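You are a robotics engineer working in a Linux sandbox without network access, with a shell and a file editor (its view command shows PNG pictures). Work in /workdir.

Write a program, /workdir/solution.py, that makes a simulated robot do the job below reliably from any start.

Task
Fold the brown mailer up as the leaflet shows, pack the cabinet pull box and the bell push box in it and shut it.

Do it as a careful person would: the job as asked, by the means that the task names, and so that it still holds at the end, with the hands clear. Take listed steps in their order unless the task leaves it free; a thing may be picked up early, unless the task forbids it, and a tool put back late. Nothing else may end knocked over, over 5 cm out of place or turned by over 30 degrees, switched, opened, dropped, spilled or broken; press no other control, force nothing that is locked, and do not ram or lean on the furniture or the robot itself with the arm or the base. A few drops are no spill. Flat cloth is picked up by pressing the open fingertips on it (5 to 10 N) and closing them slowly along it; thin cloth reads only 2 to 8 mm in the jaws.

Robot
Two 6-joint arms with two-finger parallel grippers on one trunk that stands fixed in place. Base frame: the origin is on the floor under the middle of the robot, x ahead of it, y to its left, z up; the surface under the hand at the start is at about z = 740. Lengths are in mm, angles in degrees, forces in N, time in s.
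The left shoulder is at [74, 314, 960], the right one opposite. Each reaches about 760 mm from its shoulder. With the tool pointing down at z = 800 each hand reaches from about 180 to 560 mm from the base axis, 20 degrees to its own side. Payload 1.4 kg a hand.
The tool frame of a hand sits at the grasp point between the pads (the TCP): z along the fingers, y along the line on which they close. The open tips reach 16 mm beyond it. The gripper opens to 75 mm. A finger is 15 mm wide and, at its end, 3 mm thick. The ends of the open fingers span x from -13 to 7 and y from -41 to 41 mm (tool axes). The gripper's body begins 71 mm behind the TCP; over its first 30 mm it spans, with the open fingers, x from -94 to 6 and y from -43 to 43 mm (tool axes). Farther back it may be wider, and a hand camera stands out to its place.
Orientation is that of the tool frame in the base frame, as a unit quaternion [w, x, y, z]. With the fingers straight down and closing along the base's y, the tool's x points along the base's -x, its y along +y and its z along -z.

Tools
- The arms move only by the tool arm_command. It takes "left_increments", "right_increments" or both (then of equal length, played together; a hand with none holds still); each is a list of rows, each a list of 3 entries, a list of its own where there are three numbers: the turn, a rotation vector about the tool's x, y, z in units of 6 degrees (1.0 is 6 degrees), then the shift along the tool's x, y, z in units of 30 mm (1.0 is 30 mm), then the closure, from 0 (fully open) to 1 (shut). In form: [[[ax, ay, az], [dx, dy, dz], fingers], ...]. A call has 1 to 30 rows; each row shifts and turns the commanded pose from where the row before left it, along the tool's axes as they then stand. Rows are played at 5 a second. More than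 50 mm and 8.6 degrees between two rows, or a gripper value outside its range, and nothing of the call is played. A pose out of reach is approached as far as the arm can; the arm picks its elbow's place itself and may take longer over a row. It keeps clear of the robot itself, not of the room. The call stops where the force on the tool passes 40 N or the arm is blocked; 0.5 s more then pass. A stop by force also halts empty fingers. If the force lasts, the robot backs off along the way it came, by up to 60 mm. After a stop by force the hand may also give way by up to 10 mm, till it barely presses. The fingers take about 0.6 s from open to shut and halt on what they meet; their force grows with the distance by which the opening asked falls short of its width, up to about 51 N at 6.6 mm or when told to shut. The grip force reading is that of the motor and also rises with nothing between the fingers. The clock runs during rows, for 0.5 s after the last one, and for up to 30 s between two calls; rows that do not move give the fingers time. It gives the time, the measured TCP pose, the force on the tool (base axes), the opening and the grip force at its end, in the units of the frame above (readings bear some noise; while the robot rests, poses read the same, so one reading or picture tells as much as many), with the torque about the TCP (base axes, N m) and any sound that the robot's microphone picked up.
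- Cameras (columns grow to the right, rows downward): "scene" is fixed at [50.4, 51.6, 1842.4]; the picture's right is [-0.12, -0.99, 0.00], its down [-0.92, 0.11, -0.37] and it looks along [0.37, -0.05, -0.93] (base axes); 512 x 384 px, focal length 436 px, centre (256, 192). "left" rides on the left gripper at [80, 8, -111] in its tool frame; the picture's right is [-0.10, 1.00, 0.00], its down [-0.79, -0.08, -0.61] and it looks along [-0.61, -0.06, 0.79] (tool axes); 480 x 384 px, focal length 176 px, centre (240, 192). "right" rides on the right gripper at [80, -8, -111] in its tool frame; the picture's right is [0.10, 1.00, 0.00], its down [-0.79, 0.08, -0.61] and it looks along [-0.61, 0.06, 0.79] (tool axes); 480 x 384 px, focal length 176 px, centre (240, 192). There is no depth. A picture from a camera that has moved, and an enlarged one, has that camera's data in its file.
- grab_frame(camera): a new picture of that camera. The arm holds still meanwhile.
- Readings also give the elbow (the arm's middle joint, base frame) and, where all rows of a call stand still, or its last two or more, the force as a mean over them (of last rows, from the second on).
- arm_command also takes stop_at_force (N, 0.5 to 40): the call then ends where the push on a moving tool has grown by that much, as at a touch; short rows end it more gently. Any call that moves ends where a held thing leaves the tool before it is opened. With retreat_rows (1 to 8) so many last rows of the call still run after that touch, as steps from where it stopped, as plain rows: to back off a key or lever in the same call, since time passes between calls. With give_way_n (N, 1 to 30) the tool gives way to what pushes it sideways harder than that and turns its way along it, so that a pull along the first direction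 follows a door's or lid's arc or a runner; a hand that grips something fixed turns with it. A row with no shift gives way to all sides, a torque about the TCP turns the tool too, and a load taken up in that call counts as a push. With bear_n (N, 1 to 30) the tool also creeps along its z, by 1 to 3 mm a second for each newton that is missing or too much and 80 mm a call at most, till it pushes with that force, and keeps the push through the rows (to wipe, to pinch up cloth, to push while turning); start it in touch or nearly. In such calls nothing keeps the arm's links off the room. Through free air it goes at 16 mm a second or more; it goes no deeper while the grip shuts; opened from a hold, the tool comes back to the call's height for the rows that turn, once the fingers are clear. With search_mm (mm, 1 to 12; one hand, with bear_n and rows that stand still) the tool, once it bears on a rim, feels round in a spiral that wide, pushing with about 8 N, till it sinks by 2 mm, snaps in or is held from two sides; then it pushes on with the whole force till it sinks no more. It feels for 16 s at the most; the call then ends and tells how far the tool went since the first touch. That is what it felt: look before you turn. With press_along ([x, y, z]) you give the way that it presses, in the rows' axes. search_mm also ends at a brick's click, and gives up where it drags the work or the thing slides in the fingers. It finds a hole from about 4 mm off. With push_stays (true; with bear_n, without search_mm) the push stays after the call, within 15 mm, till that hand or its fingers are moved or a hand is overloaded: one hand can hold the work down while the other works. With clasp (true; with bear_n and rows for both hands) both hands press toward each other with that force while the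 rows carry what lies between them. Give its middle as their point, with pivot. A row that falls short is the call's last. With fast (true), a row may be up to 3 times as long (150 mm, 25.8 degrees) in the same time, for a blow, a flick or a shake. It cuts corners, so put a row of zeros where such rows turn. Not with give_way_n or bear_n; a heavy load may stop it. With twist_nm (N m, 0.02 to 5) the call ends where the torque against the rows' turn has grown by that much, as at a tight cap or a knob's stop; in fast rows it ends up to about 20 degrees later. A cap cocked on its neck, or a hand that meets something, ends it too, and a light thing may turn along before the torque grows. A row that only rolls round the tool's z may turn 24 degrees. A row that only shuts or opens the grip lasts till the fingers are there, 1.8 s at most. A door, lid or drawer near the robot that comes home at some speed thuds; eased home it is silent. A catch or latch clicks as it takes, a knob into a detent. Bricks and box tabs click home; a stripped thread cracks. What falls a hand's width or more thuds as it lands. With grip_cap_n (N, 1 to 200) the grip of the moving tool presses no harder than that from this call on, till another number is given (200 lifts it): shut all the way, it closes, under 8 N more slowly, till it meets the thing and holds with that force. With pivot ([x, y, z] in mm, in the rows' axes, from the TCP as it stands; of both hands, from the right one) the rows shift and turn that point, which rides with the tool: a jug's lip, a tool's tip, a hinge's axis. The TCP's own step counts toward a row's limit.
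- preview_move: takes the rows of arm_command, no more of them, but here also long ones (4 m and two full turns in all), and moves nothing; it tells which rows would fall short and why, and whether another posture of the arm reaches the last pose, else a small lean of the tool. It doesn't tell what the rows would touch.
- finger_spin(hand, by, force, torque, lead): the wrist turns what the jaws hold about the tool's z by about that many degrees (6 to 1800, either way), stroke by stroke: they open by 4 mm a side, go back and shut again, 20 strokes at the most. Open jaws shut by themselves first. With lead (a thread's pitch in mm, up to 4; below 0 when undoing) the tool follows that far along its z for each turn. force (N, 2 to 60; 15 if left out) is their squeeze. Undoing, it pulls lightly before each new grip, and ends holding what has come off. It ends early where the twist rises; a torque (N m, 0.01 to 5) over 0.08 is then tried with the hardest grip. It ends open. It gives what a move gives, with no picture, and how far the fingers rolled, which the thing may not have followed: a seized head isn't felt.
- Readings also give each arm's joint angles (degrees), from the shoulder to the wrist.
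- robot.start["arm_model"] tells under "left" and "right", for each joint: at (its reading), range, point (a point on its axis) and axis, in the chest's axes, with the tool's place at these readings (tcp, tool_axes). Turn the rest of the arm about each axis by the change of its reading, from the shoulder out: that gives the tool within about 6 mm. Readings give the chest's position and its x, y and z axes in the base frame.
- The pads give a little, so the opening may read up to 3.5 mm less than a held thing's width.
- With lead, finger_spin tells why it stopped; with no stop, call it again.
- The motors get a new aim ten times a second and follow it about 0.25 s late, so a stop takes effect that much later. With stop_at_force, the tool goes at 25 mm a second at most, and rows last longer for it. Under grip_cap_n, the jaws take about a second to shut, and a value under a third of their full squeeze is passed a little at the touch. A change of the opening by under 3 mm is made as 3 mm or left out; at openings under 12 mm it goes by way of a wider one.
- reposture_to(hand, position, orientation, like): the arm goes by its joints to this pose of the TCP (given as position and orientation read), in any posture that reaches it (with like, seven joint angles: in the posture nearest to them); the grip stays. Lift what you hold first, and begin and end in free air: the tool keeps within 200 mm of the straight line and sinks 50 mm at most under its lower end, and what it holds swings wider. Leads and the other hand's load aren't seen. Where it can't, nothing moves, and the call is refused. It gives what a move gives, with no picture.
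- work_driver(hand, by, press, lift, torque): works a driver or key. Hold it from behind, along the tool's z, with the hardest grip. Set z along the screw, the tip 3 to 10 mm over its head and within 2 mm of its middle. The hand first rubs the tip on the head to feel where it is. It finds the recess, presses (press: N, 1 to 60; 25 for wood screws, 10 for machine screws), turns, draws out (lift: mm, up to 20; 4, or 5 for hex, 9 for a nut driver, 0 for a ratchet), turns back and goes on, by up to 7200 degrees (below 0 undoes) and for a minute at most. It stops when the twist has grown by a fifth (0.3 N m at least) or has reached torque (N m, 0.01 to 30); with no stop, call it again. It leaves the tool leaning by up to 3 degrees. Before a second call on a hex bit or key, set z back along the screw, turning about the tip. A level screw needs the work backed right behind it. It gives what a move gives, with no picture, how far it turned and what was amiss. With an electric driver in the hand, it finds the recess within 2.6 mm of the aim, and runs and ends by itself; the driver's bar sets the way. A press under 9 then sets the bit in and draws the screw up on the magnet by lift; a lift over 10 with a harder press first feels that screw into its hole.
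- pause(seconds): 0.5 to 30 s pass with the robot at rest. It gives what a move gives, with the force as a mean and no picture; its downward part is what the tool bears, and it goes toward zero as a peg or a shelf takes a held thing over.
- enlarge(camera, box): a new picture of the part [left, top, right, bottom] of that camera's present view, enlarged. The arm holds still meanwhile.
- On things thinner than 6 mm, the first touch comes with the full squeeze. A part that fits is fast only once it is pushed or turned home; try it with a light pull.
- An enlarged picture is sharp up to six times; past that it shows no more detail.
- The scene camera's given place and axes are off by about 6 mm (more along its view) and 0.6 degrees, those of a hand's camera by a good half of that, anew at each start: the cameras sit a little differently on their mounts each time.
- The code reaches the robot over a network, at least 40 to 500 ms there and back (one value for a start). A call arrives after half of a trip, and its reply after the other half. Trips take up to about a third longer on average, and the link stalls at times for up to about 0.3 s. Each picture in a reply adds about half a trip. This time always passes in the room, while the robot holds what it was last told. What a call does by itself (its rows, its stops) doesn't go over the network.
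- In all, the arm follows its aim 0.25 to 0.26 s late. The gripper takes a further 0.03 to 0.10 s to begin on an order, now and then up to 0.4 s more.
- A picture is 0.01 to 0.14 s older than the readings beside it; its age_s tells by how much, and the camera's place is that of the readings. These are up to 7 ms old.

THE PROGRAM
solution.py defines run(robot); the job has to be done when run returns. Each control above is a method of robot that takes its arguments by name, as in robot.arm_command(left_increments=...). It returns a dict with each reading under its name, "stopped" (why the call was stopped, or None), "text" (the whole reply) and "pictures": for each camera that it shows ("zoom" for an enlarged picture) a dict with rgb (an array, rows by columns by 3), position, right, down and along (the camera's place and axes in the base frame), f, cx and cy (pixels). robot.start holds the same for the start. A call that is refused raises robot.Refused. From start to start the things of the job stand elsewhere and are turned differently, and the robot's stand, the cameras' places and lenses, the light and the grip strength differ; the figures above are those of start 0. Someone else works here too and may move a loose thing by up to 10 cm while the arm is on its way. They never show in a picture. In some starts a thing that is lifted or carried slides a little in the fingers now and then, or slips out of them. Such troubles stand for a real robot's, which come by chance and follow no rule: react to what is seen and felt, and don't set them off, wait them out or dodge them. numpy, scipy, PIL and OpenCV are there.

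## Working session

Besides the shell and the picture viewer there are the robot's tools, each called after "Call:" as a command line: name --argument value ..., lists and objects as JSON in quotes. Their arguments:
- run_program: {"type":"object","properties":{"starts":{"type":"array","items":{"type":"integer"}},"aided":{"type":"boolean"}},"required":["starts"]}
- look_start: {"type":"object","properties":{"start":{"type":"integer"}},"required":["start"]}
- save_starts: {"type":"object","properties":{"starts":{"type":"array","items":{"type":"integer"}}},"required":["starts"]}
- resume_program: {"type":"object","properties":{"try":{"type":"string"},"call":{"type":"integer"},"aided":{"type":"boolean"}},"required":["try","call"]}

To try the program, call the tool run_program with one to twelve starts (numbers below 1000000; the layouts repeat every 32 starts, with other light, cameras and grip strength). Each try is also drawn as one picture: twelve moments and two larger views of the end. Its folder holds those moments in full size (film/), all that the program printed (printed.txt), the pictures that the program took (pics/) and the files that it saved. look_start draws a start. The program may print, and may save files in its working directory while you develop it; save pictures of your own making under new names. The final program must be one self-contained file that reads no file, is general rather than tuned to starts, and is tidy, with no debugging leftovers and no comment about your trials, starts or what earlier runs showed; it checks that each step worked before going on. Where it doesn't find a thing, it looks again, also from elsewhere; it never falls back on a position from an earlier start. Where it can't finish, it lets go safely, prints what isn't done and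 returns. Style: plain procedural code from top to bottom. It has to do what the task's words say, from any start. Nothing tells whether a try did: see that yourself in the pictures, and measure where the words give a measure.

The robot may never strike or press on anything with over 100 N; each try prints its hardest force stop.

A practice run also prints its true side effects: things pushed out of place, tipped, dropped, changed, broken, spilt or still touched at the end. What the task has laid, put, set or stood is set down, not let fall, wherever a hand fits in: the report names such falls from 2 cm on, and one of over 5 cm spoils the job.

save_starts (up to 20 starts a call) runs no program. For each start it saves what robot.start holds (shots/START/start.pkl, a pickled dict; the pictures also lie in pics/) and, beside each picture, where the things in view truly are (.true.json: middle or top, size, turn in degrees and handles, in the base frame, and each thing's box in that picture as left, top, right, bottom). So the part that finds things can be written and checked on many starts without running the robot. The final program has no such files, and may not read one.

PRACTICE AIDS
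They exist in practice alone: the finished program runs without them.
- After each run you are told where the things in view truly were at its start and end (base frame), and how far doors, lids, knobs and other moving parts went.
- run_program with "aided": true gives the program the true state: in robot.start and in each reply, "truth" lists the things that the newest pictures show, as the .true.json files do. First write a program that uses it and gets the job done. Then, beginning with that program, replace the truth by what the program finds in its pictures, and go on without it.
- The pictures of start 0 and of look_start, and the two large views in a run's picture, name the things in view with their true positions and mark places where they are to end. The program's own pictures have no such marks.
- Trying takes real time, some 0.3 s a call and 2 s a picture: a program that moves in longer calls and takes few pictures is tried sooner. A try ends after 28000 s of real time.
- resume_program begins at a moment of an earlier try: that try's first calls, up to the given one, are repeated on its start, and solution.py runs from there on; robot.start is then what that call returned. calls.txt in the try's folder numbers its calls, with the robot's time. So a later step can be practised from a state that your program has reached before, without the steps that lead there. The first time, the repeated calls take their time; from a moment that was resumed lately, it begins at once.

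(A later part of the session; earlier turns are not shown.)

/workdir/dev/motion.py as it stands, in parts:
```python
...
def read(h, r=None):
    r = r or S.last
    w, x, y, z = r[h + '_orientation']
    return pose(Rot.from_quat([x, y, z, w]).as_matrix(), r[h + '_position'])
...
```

```bash
cd /workdir; echo "=== 152"; sed -n '/raise the back/,/fold the left ears/p' runs/060_start152/trace.txt | cut -c1-150 | head -40; python3 - <<'E'
import re,glob
for r in sorted(glob.glob('/workdir/runs/060_*')+glob.glob('/workdir/runs/059_*')+glob.glob('/workdir/runs/058_*')):
    L=open(r+'/trace.txt').read().split('\n'); out={}
    for h in 'rl':
        key=f'fold the {"right" if h=="r" else "left"} ears'
        idx=[i for i,l in enumerate(L) if l.startswith('['+key)]
        if not idx: continue
        row=[]
        for l in L[idx[0]+3:idx[0]+11]:
            g=lambda k,d: (re.search(k+r'=(-?[\d.]+)',l) or [0,d])[1]
            m=re.search(r' \d+,-?\d+,7\d\d,-?\d+,(\d+)',l)
            row.append(f"{float(g('back',0)):.0f}/{g(h.upper()+'BE','90' if len(row)>2 else '0')}"+(f"t{m[1]}" if m and int(m[1])>1 else ''))
        out[h]=' '.join(row)+f' x{len(idx)}'
    if out: print(r[-12:],' | '.join(out.values()))
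E
```

```text
=== 152
[raise the back wall @234 t=559 cpu=20]
    . pinch l tip=-112,191,12 err=-2,-1,-1 F=2,3,-1 g=2 424,112,741,-56,0 front=95.7 LFE=-44 LW=29 RFE=-44
    . upright l tip=-116,75,130 err=-2,6,-0 F=4,3,0 g=2 422,112,741,-55,0 back=77 front=95.7 lid=9 RFE=-44
    . over l tip=-104,-44,89 err=5,-4,6 F=1,2,5 g=2 421,98,741,-60,0 back=140.1 front=95.0 LBE=-8 LFE=-44 LW=-32 lid=8 RFE=-44
look #68 0.75 432,111,-53 back=74 front=94.8 LFE=-44 RFE=-44
[square the mailer up @267 t=637 cpu=22]
    . pinch l tip=-54,-59,44 err=1,-1,2 F=1,-0,0 g=3 438,111,742,-53,0 back=73 front=95.1 LFE=-44 RFE=-44
look #71 0.75 435,11,-89 back=72 front=91.6 LFE=-43 RFE=-43
    . pinch r tip=55,-61,42 err=-0,-0,-0 F=-5,-3,0 g=3 441,11,742,-89,0 back=72 front=92.1 LFE=-44 RFE=-44
    . lean r tip=55,-67,41 err=-0,-3,-1 F=2,3,11 g=3 440,11,742,-89,0 back=72 front=87.2 LFE=-44 RFE=-44
look #74 0.78 436,9,-89 back=72 front=85.3 LFE=-43 RFE=-43
[fold the right ears in @301 t=705 cpu=24]
    . pinch l tip=-55,-64,42 err=0,1,0 F=0,-1,0 g=2 441,11,742,-89,0 back=71 front=85.4 LFE=-44 LW=-3 RFE=-44
    . lean l tip=-55,-73,43 err=0,-0,3 F=0,-1,14 g=3 440,11,744,-89,2 back=71 front=74 LFE=-44 LW=-3 RFE=-44
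    . behind r tip=138,83,8 err=-0,-6,1 F=1,-1,1 g=0 440,11,744,-89,2 back=71 front=74 LFE=-43
    . ear 0 r tip=143,66,8 err=-1,-4,-6 F=6,1,-3 g=0 440,11,747,-89,1 back=71 front=77 LFE=-43 RBE=9 RFE=-45
    . ear 33 r tip=136,39,18 err=-1,-4,-1 F=-4,-1,0 g=0 442,12,746,-88,0 back=58 front=76 LFE=-42 RBE=39 RFE=-45
    . ear 66 r tip=114,34,25 err=-2,6,2 F=3,-0,-0 g=0 443,13,744,-88,2 back=52 front=73 LFE=-42 RBE=69 RFE=-44
    . ear 99 r tip=93,31,32 err=-0,4,2 F=0,-2,-0 g=0 443,13,744,-88,2 back=45 front=73 LFE=-42 RFE=-44
    . ear 132 r tip=72,42,37 err=1,1,1 F=-2,-1,-4 g=0 443,13,744,-88,2 back=30 front=73 LFE=-42 RBE=104 RFE=-44
    . ear 165 r tip=58,67,30 err=0,4,1 F=4,0,-2 g=0 447,16,744,-86,2 back=14 front=72 LFE=-43 RBE=54 RFE=-42
    . back ear r tip=55,73,26 err=-1,3,1 F=-5,-1,2 g=0 447,16,744,-86,2 back=14 front=72 LFE=-43 RBE=54 RFE=-42
    . behind r tip=111,-114,17 err=4,-8,-1 F=-0,-0,5 g=0 447,16,744,-87,2 back=14 front=72 LFE=-43 RBE=54 RFE=-42
    . ear 0 r tip=132,-69,30 err=-3,6,3 F=-1,0,4 g=0 450,19,744,-86,1 back=15 front=74 LFE=-44 RBE=54 RFE=28
    . ear 33 r tip=126,-51,37 err=-5,2,3 F=-4,0,2 g=0 450,19,744,-86,1 back=15 front=74 LFE=-44 RBE=54 RFE=42
    . ear 66 r tip=112,-40,37 err=-3,-3,-1 F=-7,-2,2 g=0 450,19,744,-86,1 back=15 front=74 LFE=-44 RBE=54 RFE=56
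    . ear 99 r tip=94,-35,38 err=0,-4,-2 F=-5,-4,2 g=0 450,19,744,-86,1 back=15 front=74 LFE=-44 RBE=54 RFE=94
    . ear 132 r tip=72,-41,36 err=0,-3,-2 F=2,-2,3 g=0 450,19,744,-86,1 back=15 front=74 LFE=-44 RBE=54 RFE=138
    . ear 165 r tip=62,-50,32 err=4,5,-1 F=7,-2,-2 g=0 450,18,744,-86,2 back=15 front=73 LFE=-44 RBE=54 RFE=163
    . front ear r tip=56,-52,34 err=0,10,3 F=8,-2,-1 g=0 450,18,744,-86,2 back=15 front=73 LFE=-45 RBE=54 RFE=172
    . lean l tip=-55,-66,39 err=0,-2,-2 F=-4,2,11 g=2 445,14,742,-87,0 back=15 front=88.1 LFE=-38 LW=-3 RBE=54 RFE=100
look #77 0.45 445,15,-87 back=-10 front=80.3 LBE=-3 LO=-10 lid=12 RBE=36 RFE=101 RO=-9  ## TRUE 441,12,758,-86,15 d=9 LFE:-38 front:87 LO:0 RO:1 RBE:5
look #79 0.59 437,12,-87 front=94.6 LFE=166 LI=3 RBE=52 RFE=140 RI=4 RT=3 RW=-3  ## TRUE 441,12,758,-86,15 d=1 LFE:-38 RFE:99 front:87 back:17
[fold the right ears in @357 t=824 cpu=42]
    . pinch l tip=-54,-58,42 err=1,-0,1 F=-4,4,1 g=2 444,11,758,-87,15 back=17 front=79 LFE=-38 LW=-3 RBE=53 RFE=99
    . lean l tip=-71,-91,19 err=-16,-18,-22 F=4,-2,0 g=2 409,28,747,-89,3 back=19 front=79 LFE=-38 LW=-3 RBE=53 RFE=99 RO=3
    . behind r tip=146,73,4 err=2,-4,1 F=-5,-2,3 g=0 392,46,748,-89,4 back=19 front=78 LFE=-38 RBE=53 RFE=99 RO=4
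    . ear 33 r tip=138,75,21 err=1,1,-3 F=5,0,-4 g=0 392,46,748,-89,4 back=19 front=78 LFE=-38 RBE=53 RFE=99 RO=4
    . ear 66 r tip=117,75,38 err=0,2,-0 F=4,0,-3 g=0 392,46,748,-89,4 back=19 front=78 LFE=-38 RBE=63 RFE=99 RO=4
    . ear 99 r tip=91,69,49 err=-3,2,3 F=2,-0,1 g=0 392,46,748,-89,4 back=20 front=78 LFE=-38 RBE=104 RFE=99 RO=4
/058_start69 71/0t2 71/4t3 72/40 69/70t2 68/96t2 63/125t2 49/158t2 49/170t2 x1 | 55/0 60/6t2 67/37t3 67/70 67/104 62/133 49/160 46/172 x1
/058_start70 64/0t2 67/8 70/32t3 71/69 63/99t2 58/132t2 49/158t2 46/171t2 x1 | 56/0 59/9t2 67/37t5 66/73 66/103 59/130 52/157 52/171 x1
/058_start72 70/0t2 70/7 70/43 70/72t2 68/97t2 62/127t2 50/156t2 50/167t2 x1 | 55/0 62/9 68/31t4 68/75 66/109 60/138 50/162 45/172 x1
/058_start73 71/0t2 71/10 60/32 56/53t2 52/25t2 52/25t2 52/25t2 52/25t2 x2 | 54/0 60/7t3 67/35t5 68/73t5 67/103 64/128 49/159 49/170 x1
/058_start76 70/0t2 70/10 66/40 65/73 63/100t2 60/131t2 47/158t2 47/169t2 x1 | 55/0 60/10t2 60/10t13 52/33 52/33 52/33 52/33 52/33 x2
/058_start81 63/0t2 66/12 70/36t2 68/72 64/104t2 63/130t2 47/160t2 47/172t2 x1 | 54/0 59/9 69/33t5 69/68 68/102 63/133 50/161 48/172 x1
/058_start83 69/0t2 69/7 75/43 70/74t2 67/105t2 58/132t2 51/168t2 49/172t2 x1 | 55/0 60/10 66/35t5 66/67 66/98 60/124 55/157 51/168 x1
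/058_start91 70/0t2 70/11 73/40 72/72 66/100t2 60/124t2 50/153t2 50/164t2 x1 | 55/0 60/9 69/31t6 68/68t7 67/100 61/130 47/159 47/172 x1
/058_start94 70/0t2 70/12 70/45t2 70/76t2 68/104t2 59/131t2 51/156t2 49/170t2 x1 | 55/0 60/8 68/36t3 68/70 68/101 62/131 48/157 48/171 x1
/058_start95 70/0t2 70/8 72/41 72/71t2 69/99t2 62/125t2 50/159t2 50/171t2 x1 | 56/0 63/9t2 72/32t7 71/70 67/102 62/130 56/161 56/172 x1
059_start112 63/0t2 63/6 70/39 69/76t2 68/104t2 57/129t2 50/160t2 49/172t2 x1 | 54/0 60/10t2 69/38t5 68/74 66/107 62/134 50/162 48/172 x1
059_start115 71/0t2 71/7t2 74/40 73/74t2 68/106t2 59/132t2 52/162t2 48/172t2 x1 | 56/0 61/7t2 72/33t4 70/69 70/104 58/130 55/162 48/172 x1
059_start125 70/0t2 70/10 80/42 73/72t2 69/101t2 63/128t2 49/154t2 50/164t2 x1 | 55/0 55/0 60/7 67/35t4 67/72 66/109 58/138 49/167 x1
/059_start98 70/0t2 70/10 59/36 55/62t2 51/38t2 51/38t2 51/38t2 51/38t2 x2 | 53/0 59/6t3 66/35t6 65/72 65/104 57/132 50/157 48/172 x1
/059_start99 69/0t2 69/11 75/40 70/75t2 68/102t2 58/126t2 51/160t2 50/172t2 x1 | 55/0 59/6t2 66/35t5 66/67 66/104 63/129 49/161 48/172 x1
060_start128 68/0t2 68/10 69/36 68/70 63/99t2 60/127t2 47/156t2 47/170t2 x1 | 55/0 59/0 60/0 60/90 60/90 60/90 59/90 46/90 x2
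060_start130 71/0t2 71/10 70/40 69/72 64/99t2 60/129t2 53/157t2 47/166t2 x1 | 56/0 61/8t3 66/38t6 66/75 66/105 64/131 52/161 51/172 x1
060_start133 70/0t2 70/10 74/42 71/74t2 68/103t2 63/132t2 49/160t2 49/171t2 x1 | 54/0 59/8 68/34t5 68/66 68/101 59/127 53/160 50/172 x1
060_start135 70/0t2 70/10t3 65/40t2 67/71 62/101t2 58/130t2 50/160t2 45/172t2 x1 | 56/0 61/8 70/38t3 67/71 67/103 63/133 50/162 48/172 x1
060_start136 69/0 69/7 64/16 64/16 64/16 64/16 64/16 62/16 x2 | 55/0 62/9 70/33t5 70/71 69/108 58/135 58/169 57/172 x1
060_start138 71/0t2 71/10 66/39 66/71 65/101t2 60/131t2 48/160t2 47/172t2 x1 | 55/0 60/10 67/46t3 47/69 42/90 29/56 36/49 36/49 x4
060_start140 71/0t2 71/0t2 71/10 70/37 69/74 66/102t2 61/131t2 46/160t2 x1 | 55/0 62/11 67/25t7 57/67t4 51/97t5 37/114t3 29/105 29/109 x4
060_start147 70/0t2 70/8t2 70/41 69/68 64/100t2 62/128t2 47/158t2 46/172t2 x1 | 55/0 61/11 68/36t5 68/72t6 67/107 60/134 49/162 46/172 x1
060_start151 70/0t2 70/10 62/44t2 60/70t2 60/97t2 60/125t2 53/159t2 52/171t2 x1 | 55/0 60/9 68/35t5 68/73 68/106 58/133 54/160 47/172 x1
060_start152 71/0t2 71/9 58/39 52/69t2 45/90t2 30/104t2 14/54t2 14/54t2 x3 | 20/0t4 20/0t4 20/28t3 14/60t3 22/90t4 22/115t4 14/134t4 14/143t4 x4
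060_start158 71/0t2 71/11 72/42 71/75 67/102t2 60/130t2 52/156t2 48/167t2 x1 | 57/0 61/9 69/38t4 69/72 68/108 57/134 50/160 45/172 x1
060_start159 66/0t2 66/6 70/40t2 68/70t2 66/96t2 62/124t2 51/155t2 51/165t2 x1 | 56/0 63/9 70/32t6 70/72 67/104 62/129 56/164 55/172 x1
```

```bash
cd /workdir; for f in job_054 job_056; do sed -n '/^def fold_ear(/,/^def open_ears/p' dev/$f.py | head -28; done; for r in runs/056_* runs/055_* runs/054_*; do [ -f $r/trace.txt ] && { echo "== $r"; grep -E "\. (behind|ear [0-9]+|back ear) " $r/trace.txt | grep -v "tip=[-0-9]*,-" | sed -E 's/ (RFE|LFE|LW|front)=[0-9.-]+//g; s/ F=[^ ]* g=0 [0-9]+,-?[0-9]+,/ /' | cut -c6-100 | head -16; }; done | head -100
```

```text
def fold_ear(hand, wall):
    """Sweeps an ear round till it lies against its wall, so that it springs back square."""
    sy, turned = 1 if wall == 'back' else -1, 0.7 * (-90 - yaw_of(world[hand]))

    def spot(e, reach=40, up=0, give=0):
        stands = np.interp(e, [-10, 33], [folds[wall], max(folds[wall], 64)]) - give
        F = panel_frames({wall: stands, f'right {wall} ear': e})[f'right {wall} ear']
        R = slant(*(np.interp(e, [40, 130], v) for v in ([160, 120 + turned], [45, 50], [90, 107]))) if sy > 0 else \
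            slant(np.interp(e, [-20, 40], [170, 150]) + turned, 60, np.interp(e, [-20, 60], [55, 90]))
        return at(hand, R, apply(F, [94.9 + reach, sy * (HALF_Y + 30), -5]) + up * UP), own(hand, F[:3, 2])
    first = min(30, folds[f'{hand} {wall} ear']) - 25
    approach(hand, shifted(spot(first, 75 if sy > 0 else 45, 30)[0], (0 if sy > 0 else 50) * UP), 1, check=False)
    move({hand: spot(first)[0]}, step=15)
    show(hand, 'behind')
    for e in range(33 * int(first > -5), 166, 33):
        move({hand: [spot(e - 16)[0], spot(e)[0]]}, step=10, turn=5, push={hand: spot(e)[1] * crease_torque(e, 60) / 40})
        show(hand, f'ear {e}')
    move({hand: spot(175, give=8 * (sy > 0))[0]}, step=5, rest=10)
    show(hand, wall + ' ear')
    move({hand: [spot(130)[0], spot(100)[0], spot(70)[0]]}, step=12, push={hand: 0 * UP})
    move({hand: spot(70, 40, 70)[0]}, step=20)
    folds[f'{hand} {wall} ear'] = 92


def open_ears(hand):
def fold_ear(hand, wall):
    """Sweeps an ear round till it lies against its wall, so that it springs back square."""
    back, turned = wall == 'back', 0.7 * (-90 - yaw_of(world[hand]))

    def spot(e, reach=40, up=0):
        if back:
            stands, height = np.interp(e, [-20, 25, 90, 135, 175], [folds[wall], 77, 77, 65, 54]), np.interp(e, [0, 90], [34, 25])
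            R = slant(*(np.interp(e, [40, 130], v) for v in ([160, 120 + turned], [45, 50], [90, 107])))
        else:
            stands, height = folds[wall], -30
            R = slant(np.interp(e, [-20, 40], [170, 150]) + turned, 60, np.interp(e, [-20, 60], [20, 90]))
        F = panel_frames({wall: stands, f'right {wall} ear': e})[f'right {wall} ear']
        return at(hand, R, apply(F, [94.9 + reach, np.sign(height) * HALF_Y + height, -5]) + up * UP), own(hand, F[:3, 2])
    rests = folds[f'{hand} {wall} ear']
    first = min(30, rests) - 22
    approach(hand, spot(first, 75, 30)[0] if back else spot(first, 45, 80)[0], 1, check=False)
    move({hand: spot(first)[0]}, step=15)
    show(hand, 'behind')
    for e in range(33 * int(first > -15), 166, 33):
        force = (2.6 if back else 1.6) * (e > rests + 20)
        move({hand: [spot(e - 16)[0], spot(e)[0]]}, step=10, turn=5, push={hand: spot(e)[1] * force})
        settle(hand, within=7, tries=2, most=4)
        show(hand, f'ear {e}')
    move({hand: spot(175)[0]}, step=5, rest=10)
    show(hand, wall + ' ear')
    arms[hand]['trim'] = np.zeros(6)
    move({hand: [spot(130)[0], spot(100)[0], spot(70)[0]]}, step=12, push={hand: 0 * UP})
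    move({hand: spot(70, 40, 70)[0]}, step=20)
== runs/056_start1
 behind r tip=131,89,25 err=1,-2,-0 744,-89,2 back=70
 ear 0 r tip=135,76,26 err=0,-0,-6 746,-89,0 back=76 RBE=9
 ear 33 r tip=130,47,30 err=-1,-5,-4 748,-89,2 RBE=28
 ear 66 r tip=114,37,36 err=-2,3,2 744,-89,2 back=70 RBE=74
 ear 99 r tip=93,30,36 err=-1,1,2 744,-89,2 back=67 RBE=104
 ear 132 r tip=74,42,38 err=2,1,1 744,-89,2 back=63 RBE=132
 ear 165 r tip=60,66,30 err=3,3,1 744,-89,2 back=50 RBE=161
 back ear r tip=57,70,25 err=1,1,-0 744,-89,2 back=48 RBE=172
 behind l tip=-132,98,22 err=-2,1,5 743,-87,1 back=58 RBE=99
 ear 0 l tip=-135,81,26 err=0,1,-3 744,-87,2 back=72 LBE=8 RBE=99
 ear 33 l tip=-128,46,34 err=4,-6,0 746,-87,3 LBE=34 RBE=99
 ear 66 l tip=-113,35,36 err=3,1,1 743,-87,1 back=77 LBE=71 RBE=99
 ear 99 l tip=-90,33,39 err=4,4,5 743,-87,1 back=71 LBE=104 RBE=99
 ear 132 l tip=-69,46,41 err=3,4,5 743,-87,1 back=58 LBE=131 RBE=99
 ear 165 l tip=-62,66,29 err=-5,3,-1 743,-87,1 back=52 LBE=159 RBE=99
 back ear l tip=-60,73,25 err=-4,3,-1 743,-87,1 back=48 LBE=172 RBE=99
== runs/056_start19
 behind r tip=133,90,31 err=3,-2,6 744,-107,2 back=70
 ear 0 r tip=137,79,35 err=2,3,4 744,-107,1 back=72 RBE=9
 ear 33 r tip=129,49,38 err=-2,-2,4 747,-107,2 RBE=23
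 ear 66 r tip=113,44,44 err=-3,10,10 750,-107,4 back=98 RBE=32 RO=-3
 ear 99 r tip=99,42,37 err=5,13,2 742,-106,0 back=94 RBE=46
 ear 132 r tip=84,51,30 err=12,9,-6 742,-104,0 RBE=62
 ear 165 r tip=68,67,22 err=11,4,-7 742,-101,0 RBE=64
 back ear r tip=62,73,21 err=6,3,-4 742,-100,0 RBE=65
 behind r tip=138,69,33 err=3,-1,0 743,-107,1 back=71 RBE=36
 ear 33 r tip=133,51,30 err=2,-0,-4 743,-107,1 back=71 RBE=37
 ear 66 r tip=114,35,35 err=-2,1,1 743,-107,1 back=71 RBE=75
 ear 99 r tip=92,35,39 err=-2,6,4 743,-107,1 back=67 RBE=107
 ear 132 r tip=74,42,35 err=2,-0,-2 743,-107,1 back=57 RBE=132
 ear 165 r tip=61,63,26 err=3,0,-3 743,-107,1 back=54 RBE=164
 back ear r tip=57,72,24 err=1,3,-1 743,-107,1 back=46 RBE=172
 behind l tip=-131,97,16 err=-2,-2,1 743,-89,1 back=58 LBE=3 RBE=99
== runs/056_start2
 behind r tip=130,88,28 err=0,-3,2 744,-90,2 back=71
 ear 0 r tip=134,75,31 err=-0,-0,-1 748,-90,2 back=78 RBE=7
 ear 33 r tip=128,48,36 err=-3,-3,2 751,-90,6 back=86 RBE=25
 ear 66 r tip=111,36,37 err=-4,2,2 744,-90,2 back=72 RBE=76
 ear 99 r tip=93,32,38 err=-1,3,3 744,-90,2 back=67 RBE=103
 ear 132 r tip=75,43,37 err=3,1,1 744,-90,2 back=63 RBE=128
 ear 165 r tip=60,64,28 err=3,2,-1 744,-90,2 back=48 RBE=158
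 back ear r tip=57,68,23 err=2,-2,-2 744,-90,2 back=48 RBE=168
 behind l tip=-133,96,17 err=-3,-1,1 743,-88,1 back=59 LBE=3 RBE=96
 ear 0 l tip=-136,78,24 err=-1,-2,-5 745,-88,3 back=73 LBE=9 RBE=96
 ear 33 l tip=-129,46,35 err=2,-6,1 748,-88,5 back=85 LBE=35 RBE=96
 ear 66 l tip=-114,34,36 err=2,0,2 743,-88,1 back=74 LBE=73 RBE=96
 ear 99 l tip=-92,35,41 err=1,6,6 743,-88,1 back=69 LBE=103 RBE=96
 ear 132 l tip=-74,43,38 err=-2,2,2 743,-88,1 back=64 LBE=127 RBE=96
 ear 165 l tip=-60,65,29 err=-2,2,-1 743,-88,1 back=50 LBE=157 RBE=96
 back ear l tip=-57,69,24 err=-1,-0,-1 743,-88,1 back=50 LBE=169 RBE=96
== runs/056_start30
 behind r tip=130,93,37 err=1,1,12 744,-90,2 back=70
 ear 0 r tip=135,80,35 err=-0,3,4 744,-90,2 back=77 RBE=9
 ear 33 r tip=127,48,38 err=-4,-4,4 748,-90,3 RBE=31
 ear 66 r tip=114,36,39 err=-2,2,4 744,-90,2 back=76 RBE=71
 ear 99 r tip=95,34,39 err=1,4,4 744,-90,2 back=68 RBE=99
 ear 132 r tip=78,42,35 err=6,0,-1 744,-90,2 back=64 RBE=123
 ear 165 r tip=60,65,28 err=3,3,-1 744,-90,2 back=50 RBE=159
 back ear r tip=57,68,22 err=1,-2,-3 744,-90,2 back=50 RBE=171
 behind l tip=-131,97,19 err=-1,-1,3 743,-88,1 back=58 LBE=3 RBE=98
 ear 0 l tip=-134,81,22 err=1,-0,-6 744,-88,1 back=72 LBE=8 RBE=98
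 ear 33 l tip=-128,46,36 err=4,-5,2 748,-88,5 back=85 LBE=33 RBE=98
 ear 66 l tip=-113,37,37 err=2,3,2 743,-88,1 back=77 LBE=71 RBE=98
 ear 99 l tip=-92,34,40 err=2,5,5 743,-89,1 back=68 LBE=103 RBE=98
 ear 132 l tip=-73,44,37 err=-1,2,1 743,-89,1 back=64 LBE=130 RBE=98
 ear 165 l tip=-61,67,31 err=-3,4,2 743,-89,1 back=50 LBE=160 RBE=98
 back ear l tip=-59,72,25 err=-3,2,0 743,-89,1 back=50 LBE=172 RBE=98
== runs/055_start12
== runs/054_start27
 behind r tip=129,91,21 err=0,-1,0 742,-92,0 back=69
 ear 0 r tip=134,76,19 err=-0,0,-7 742,-92,0 back=69 RBE=7
 ear 33 r tip=133,54,28 err=1,-1,-6 744,-92,2 back=83 RBE=13
 ear 66 r tip=117,43,39 err=1,4,-1 748,-92,6 back=84 RBE=32
 ear 99 r tip=104,42,37 err=11,9,-4 748,-92,6 RBE=52
 ear 132 r tip=89,53,36 err=17,13,-3 747,-89,5 RBE=71
 ear 165 r tip=83,72,27 err=25,15,-6 742,-87,0 back=71 RBE=78
 back ear r tip=79,82,25 err=24,14,-6 742,-87,0 back=61 RBE=79
 behind r tip=135,73,28 err=-0,0,-0 742,-90,0 back=69 RBE=43
 ear 33 r tip=129,51,29 err=-2,-3,-5 742,-90,0 back=69 RBE=43
 ear 66 r tip=113,33,35 err=-2,-5,-5 742,-90,0 back=69 RBE=72
 ear 99 r tip=91,28,37 err=-2,-4,-5 742,-90,0 back=69 RBE=100
 ear 132 r tip=68,44,39 err=-4,4,-0 742,-90,0 back=62 RBE=132
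 ear 165 r tip=60,68,37 err=2,12,3 741,-90,0 back=50 RBE=153
 back ear r tip=58,76,33 err=2,9,2 741,-90,0 back=46 RBE=163
 behind l tip=-128,96,15 err=1,-1,4 743,-89,1 back=58
```

```bash
cd /workdir; wc -l dev/*.py; cat b.sh d.sh
```

```text
    15 dev/aid.py
   230 dev/arm.py
    85 dev/base.py
    20 dev/cal2.py
    41 dev/calstudy.py
    24 dev/check.py
   158 dev/clear.py
   114 dev/dbg.py
    18 dev/e1.py
    62 dev/e10.py
    18 dev/e11.py
    27 dev/e12.py
    22 dev/e13.py
    15 dev/e14.py
    23 dev/e15.py
    20 dev/e16.py
    28 dev/e17.py
    30 dev/e18.py
    12 dev/e19.py
    23 dev/e2.py
     5 dev/e20.py
    13 dev/e21.py
    17 dev/e22.py
    13 dev/e23.py
    11 dev/e24.py
     9 dev/e25.py
    19 dev/e3.py
    30 dev/e4.py
    11 dev/e5.py
    36 dev/e6.py
    30 dev/e7.py
    42 dev/e8.py
    38 dev/e9.py
    48 dev/flatfit.py
    27 dev/fric.py
   975 dev/job.py
   873 dev/job_054.py
   855 dev/job_056.py
   906 dev/job_057.py
   930 dev/job_058.py
   967 dev/job_059.py
   482 dev/job_old.py
    30 dev/lib.py
   107 dev/model.py
    67 dev/motion.py
   402 dev/sight.py
   366 dev/sight_056.py
   369 dev/sight_057.py
   395 dev/sight_058.py
  9058 total
#!/bin/bash
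# b.sh "stop prefixes, comma separated" [run:call ...]
cd /workdir/dev; cat base.py model.py arm.py clear.py sight.py job.py dbg.py e25.py > ../solution.py
python3 - "$@" >> ../solution.py <<'P'
import sys,base64,glob
a=sys.argv[1:]
if a and a[0]: print('STOP =',tuple(a[0].split(',')))
if a[1:]: print('RESUME =',[base64.b64encode(open(sorted(glob.glob('/workdir/runs/'+x.split(':')[0]+'*'))[-1]+'/mark_'+x.split(':')[1]+'.pkl','rb').read()).decode() for x in a[1:]])
P
python3 -m py_compile ../solution.py
#!/bin/bash
f(){ python3 dry.py $1 -v 2>&1 | grep -v "'ease'\|^\[ [a-fl-z]\|shut_lid'\] {'[lr]:\(lid\|flap\)\|fold_wing.*wing': -\?[012]}\|^DONE\|right front ear': 0}" > /tmp/d$1.txt; }
export -f f; echo $@ | tr ' ' '\n' | xargs -P2 -I{} bash -c 'f {}'
for s in $@; do echo "== $s"; cat /tmp/d$s.txt; done
```

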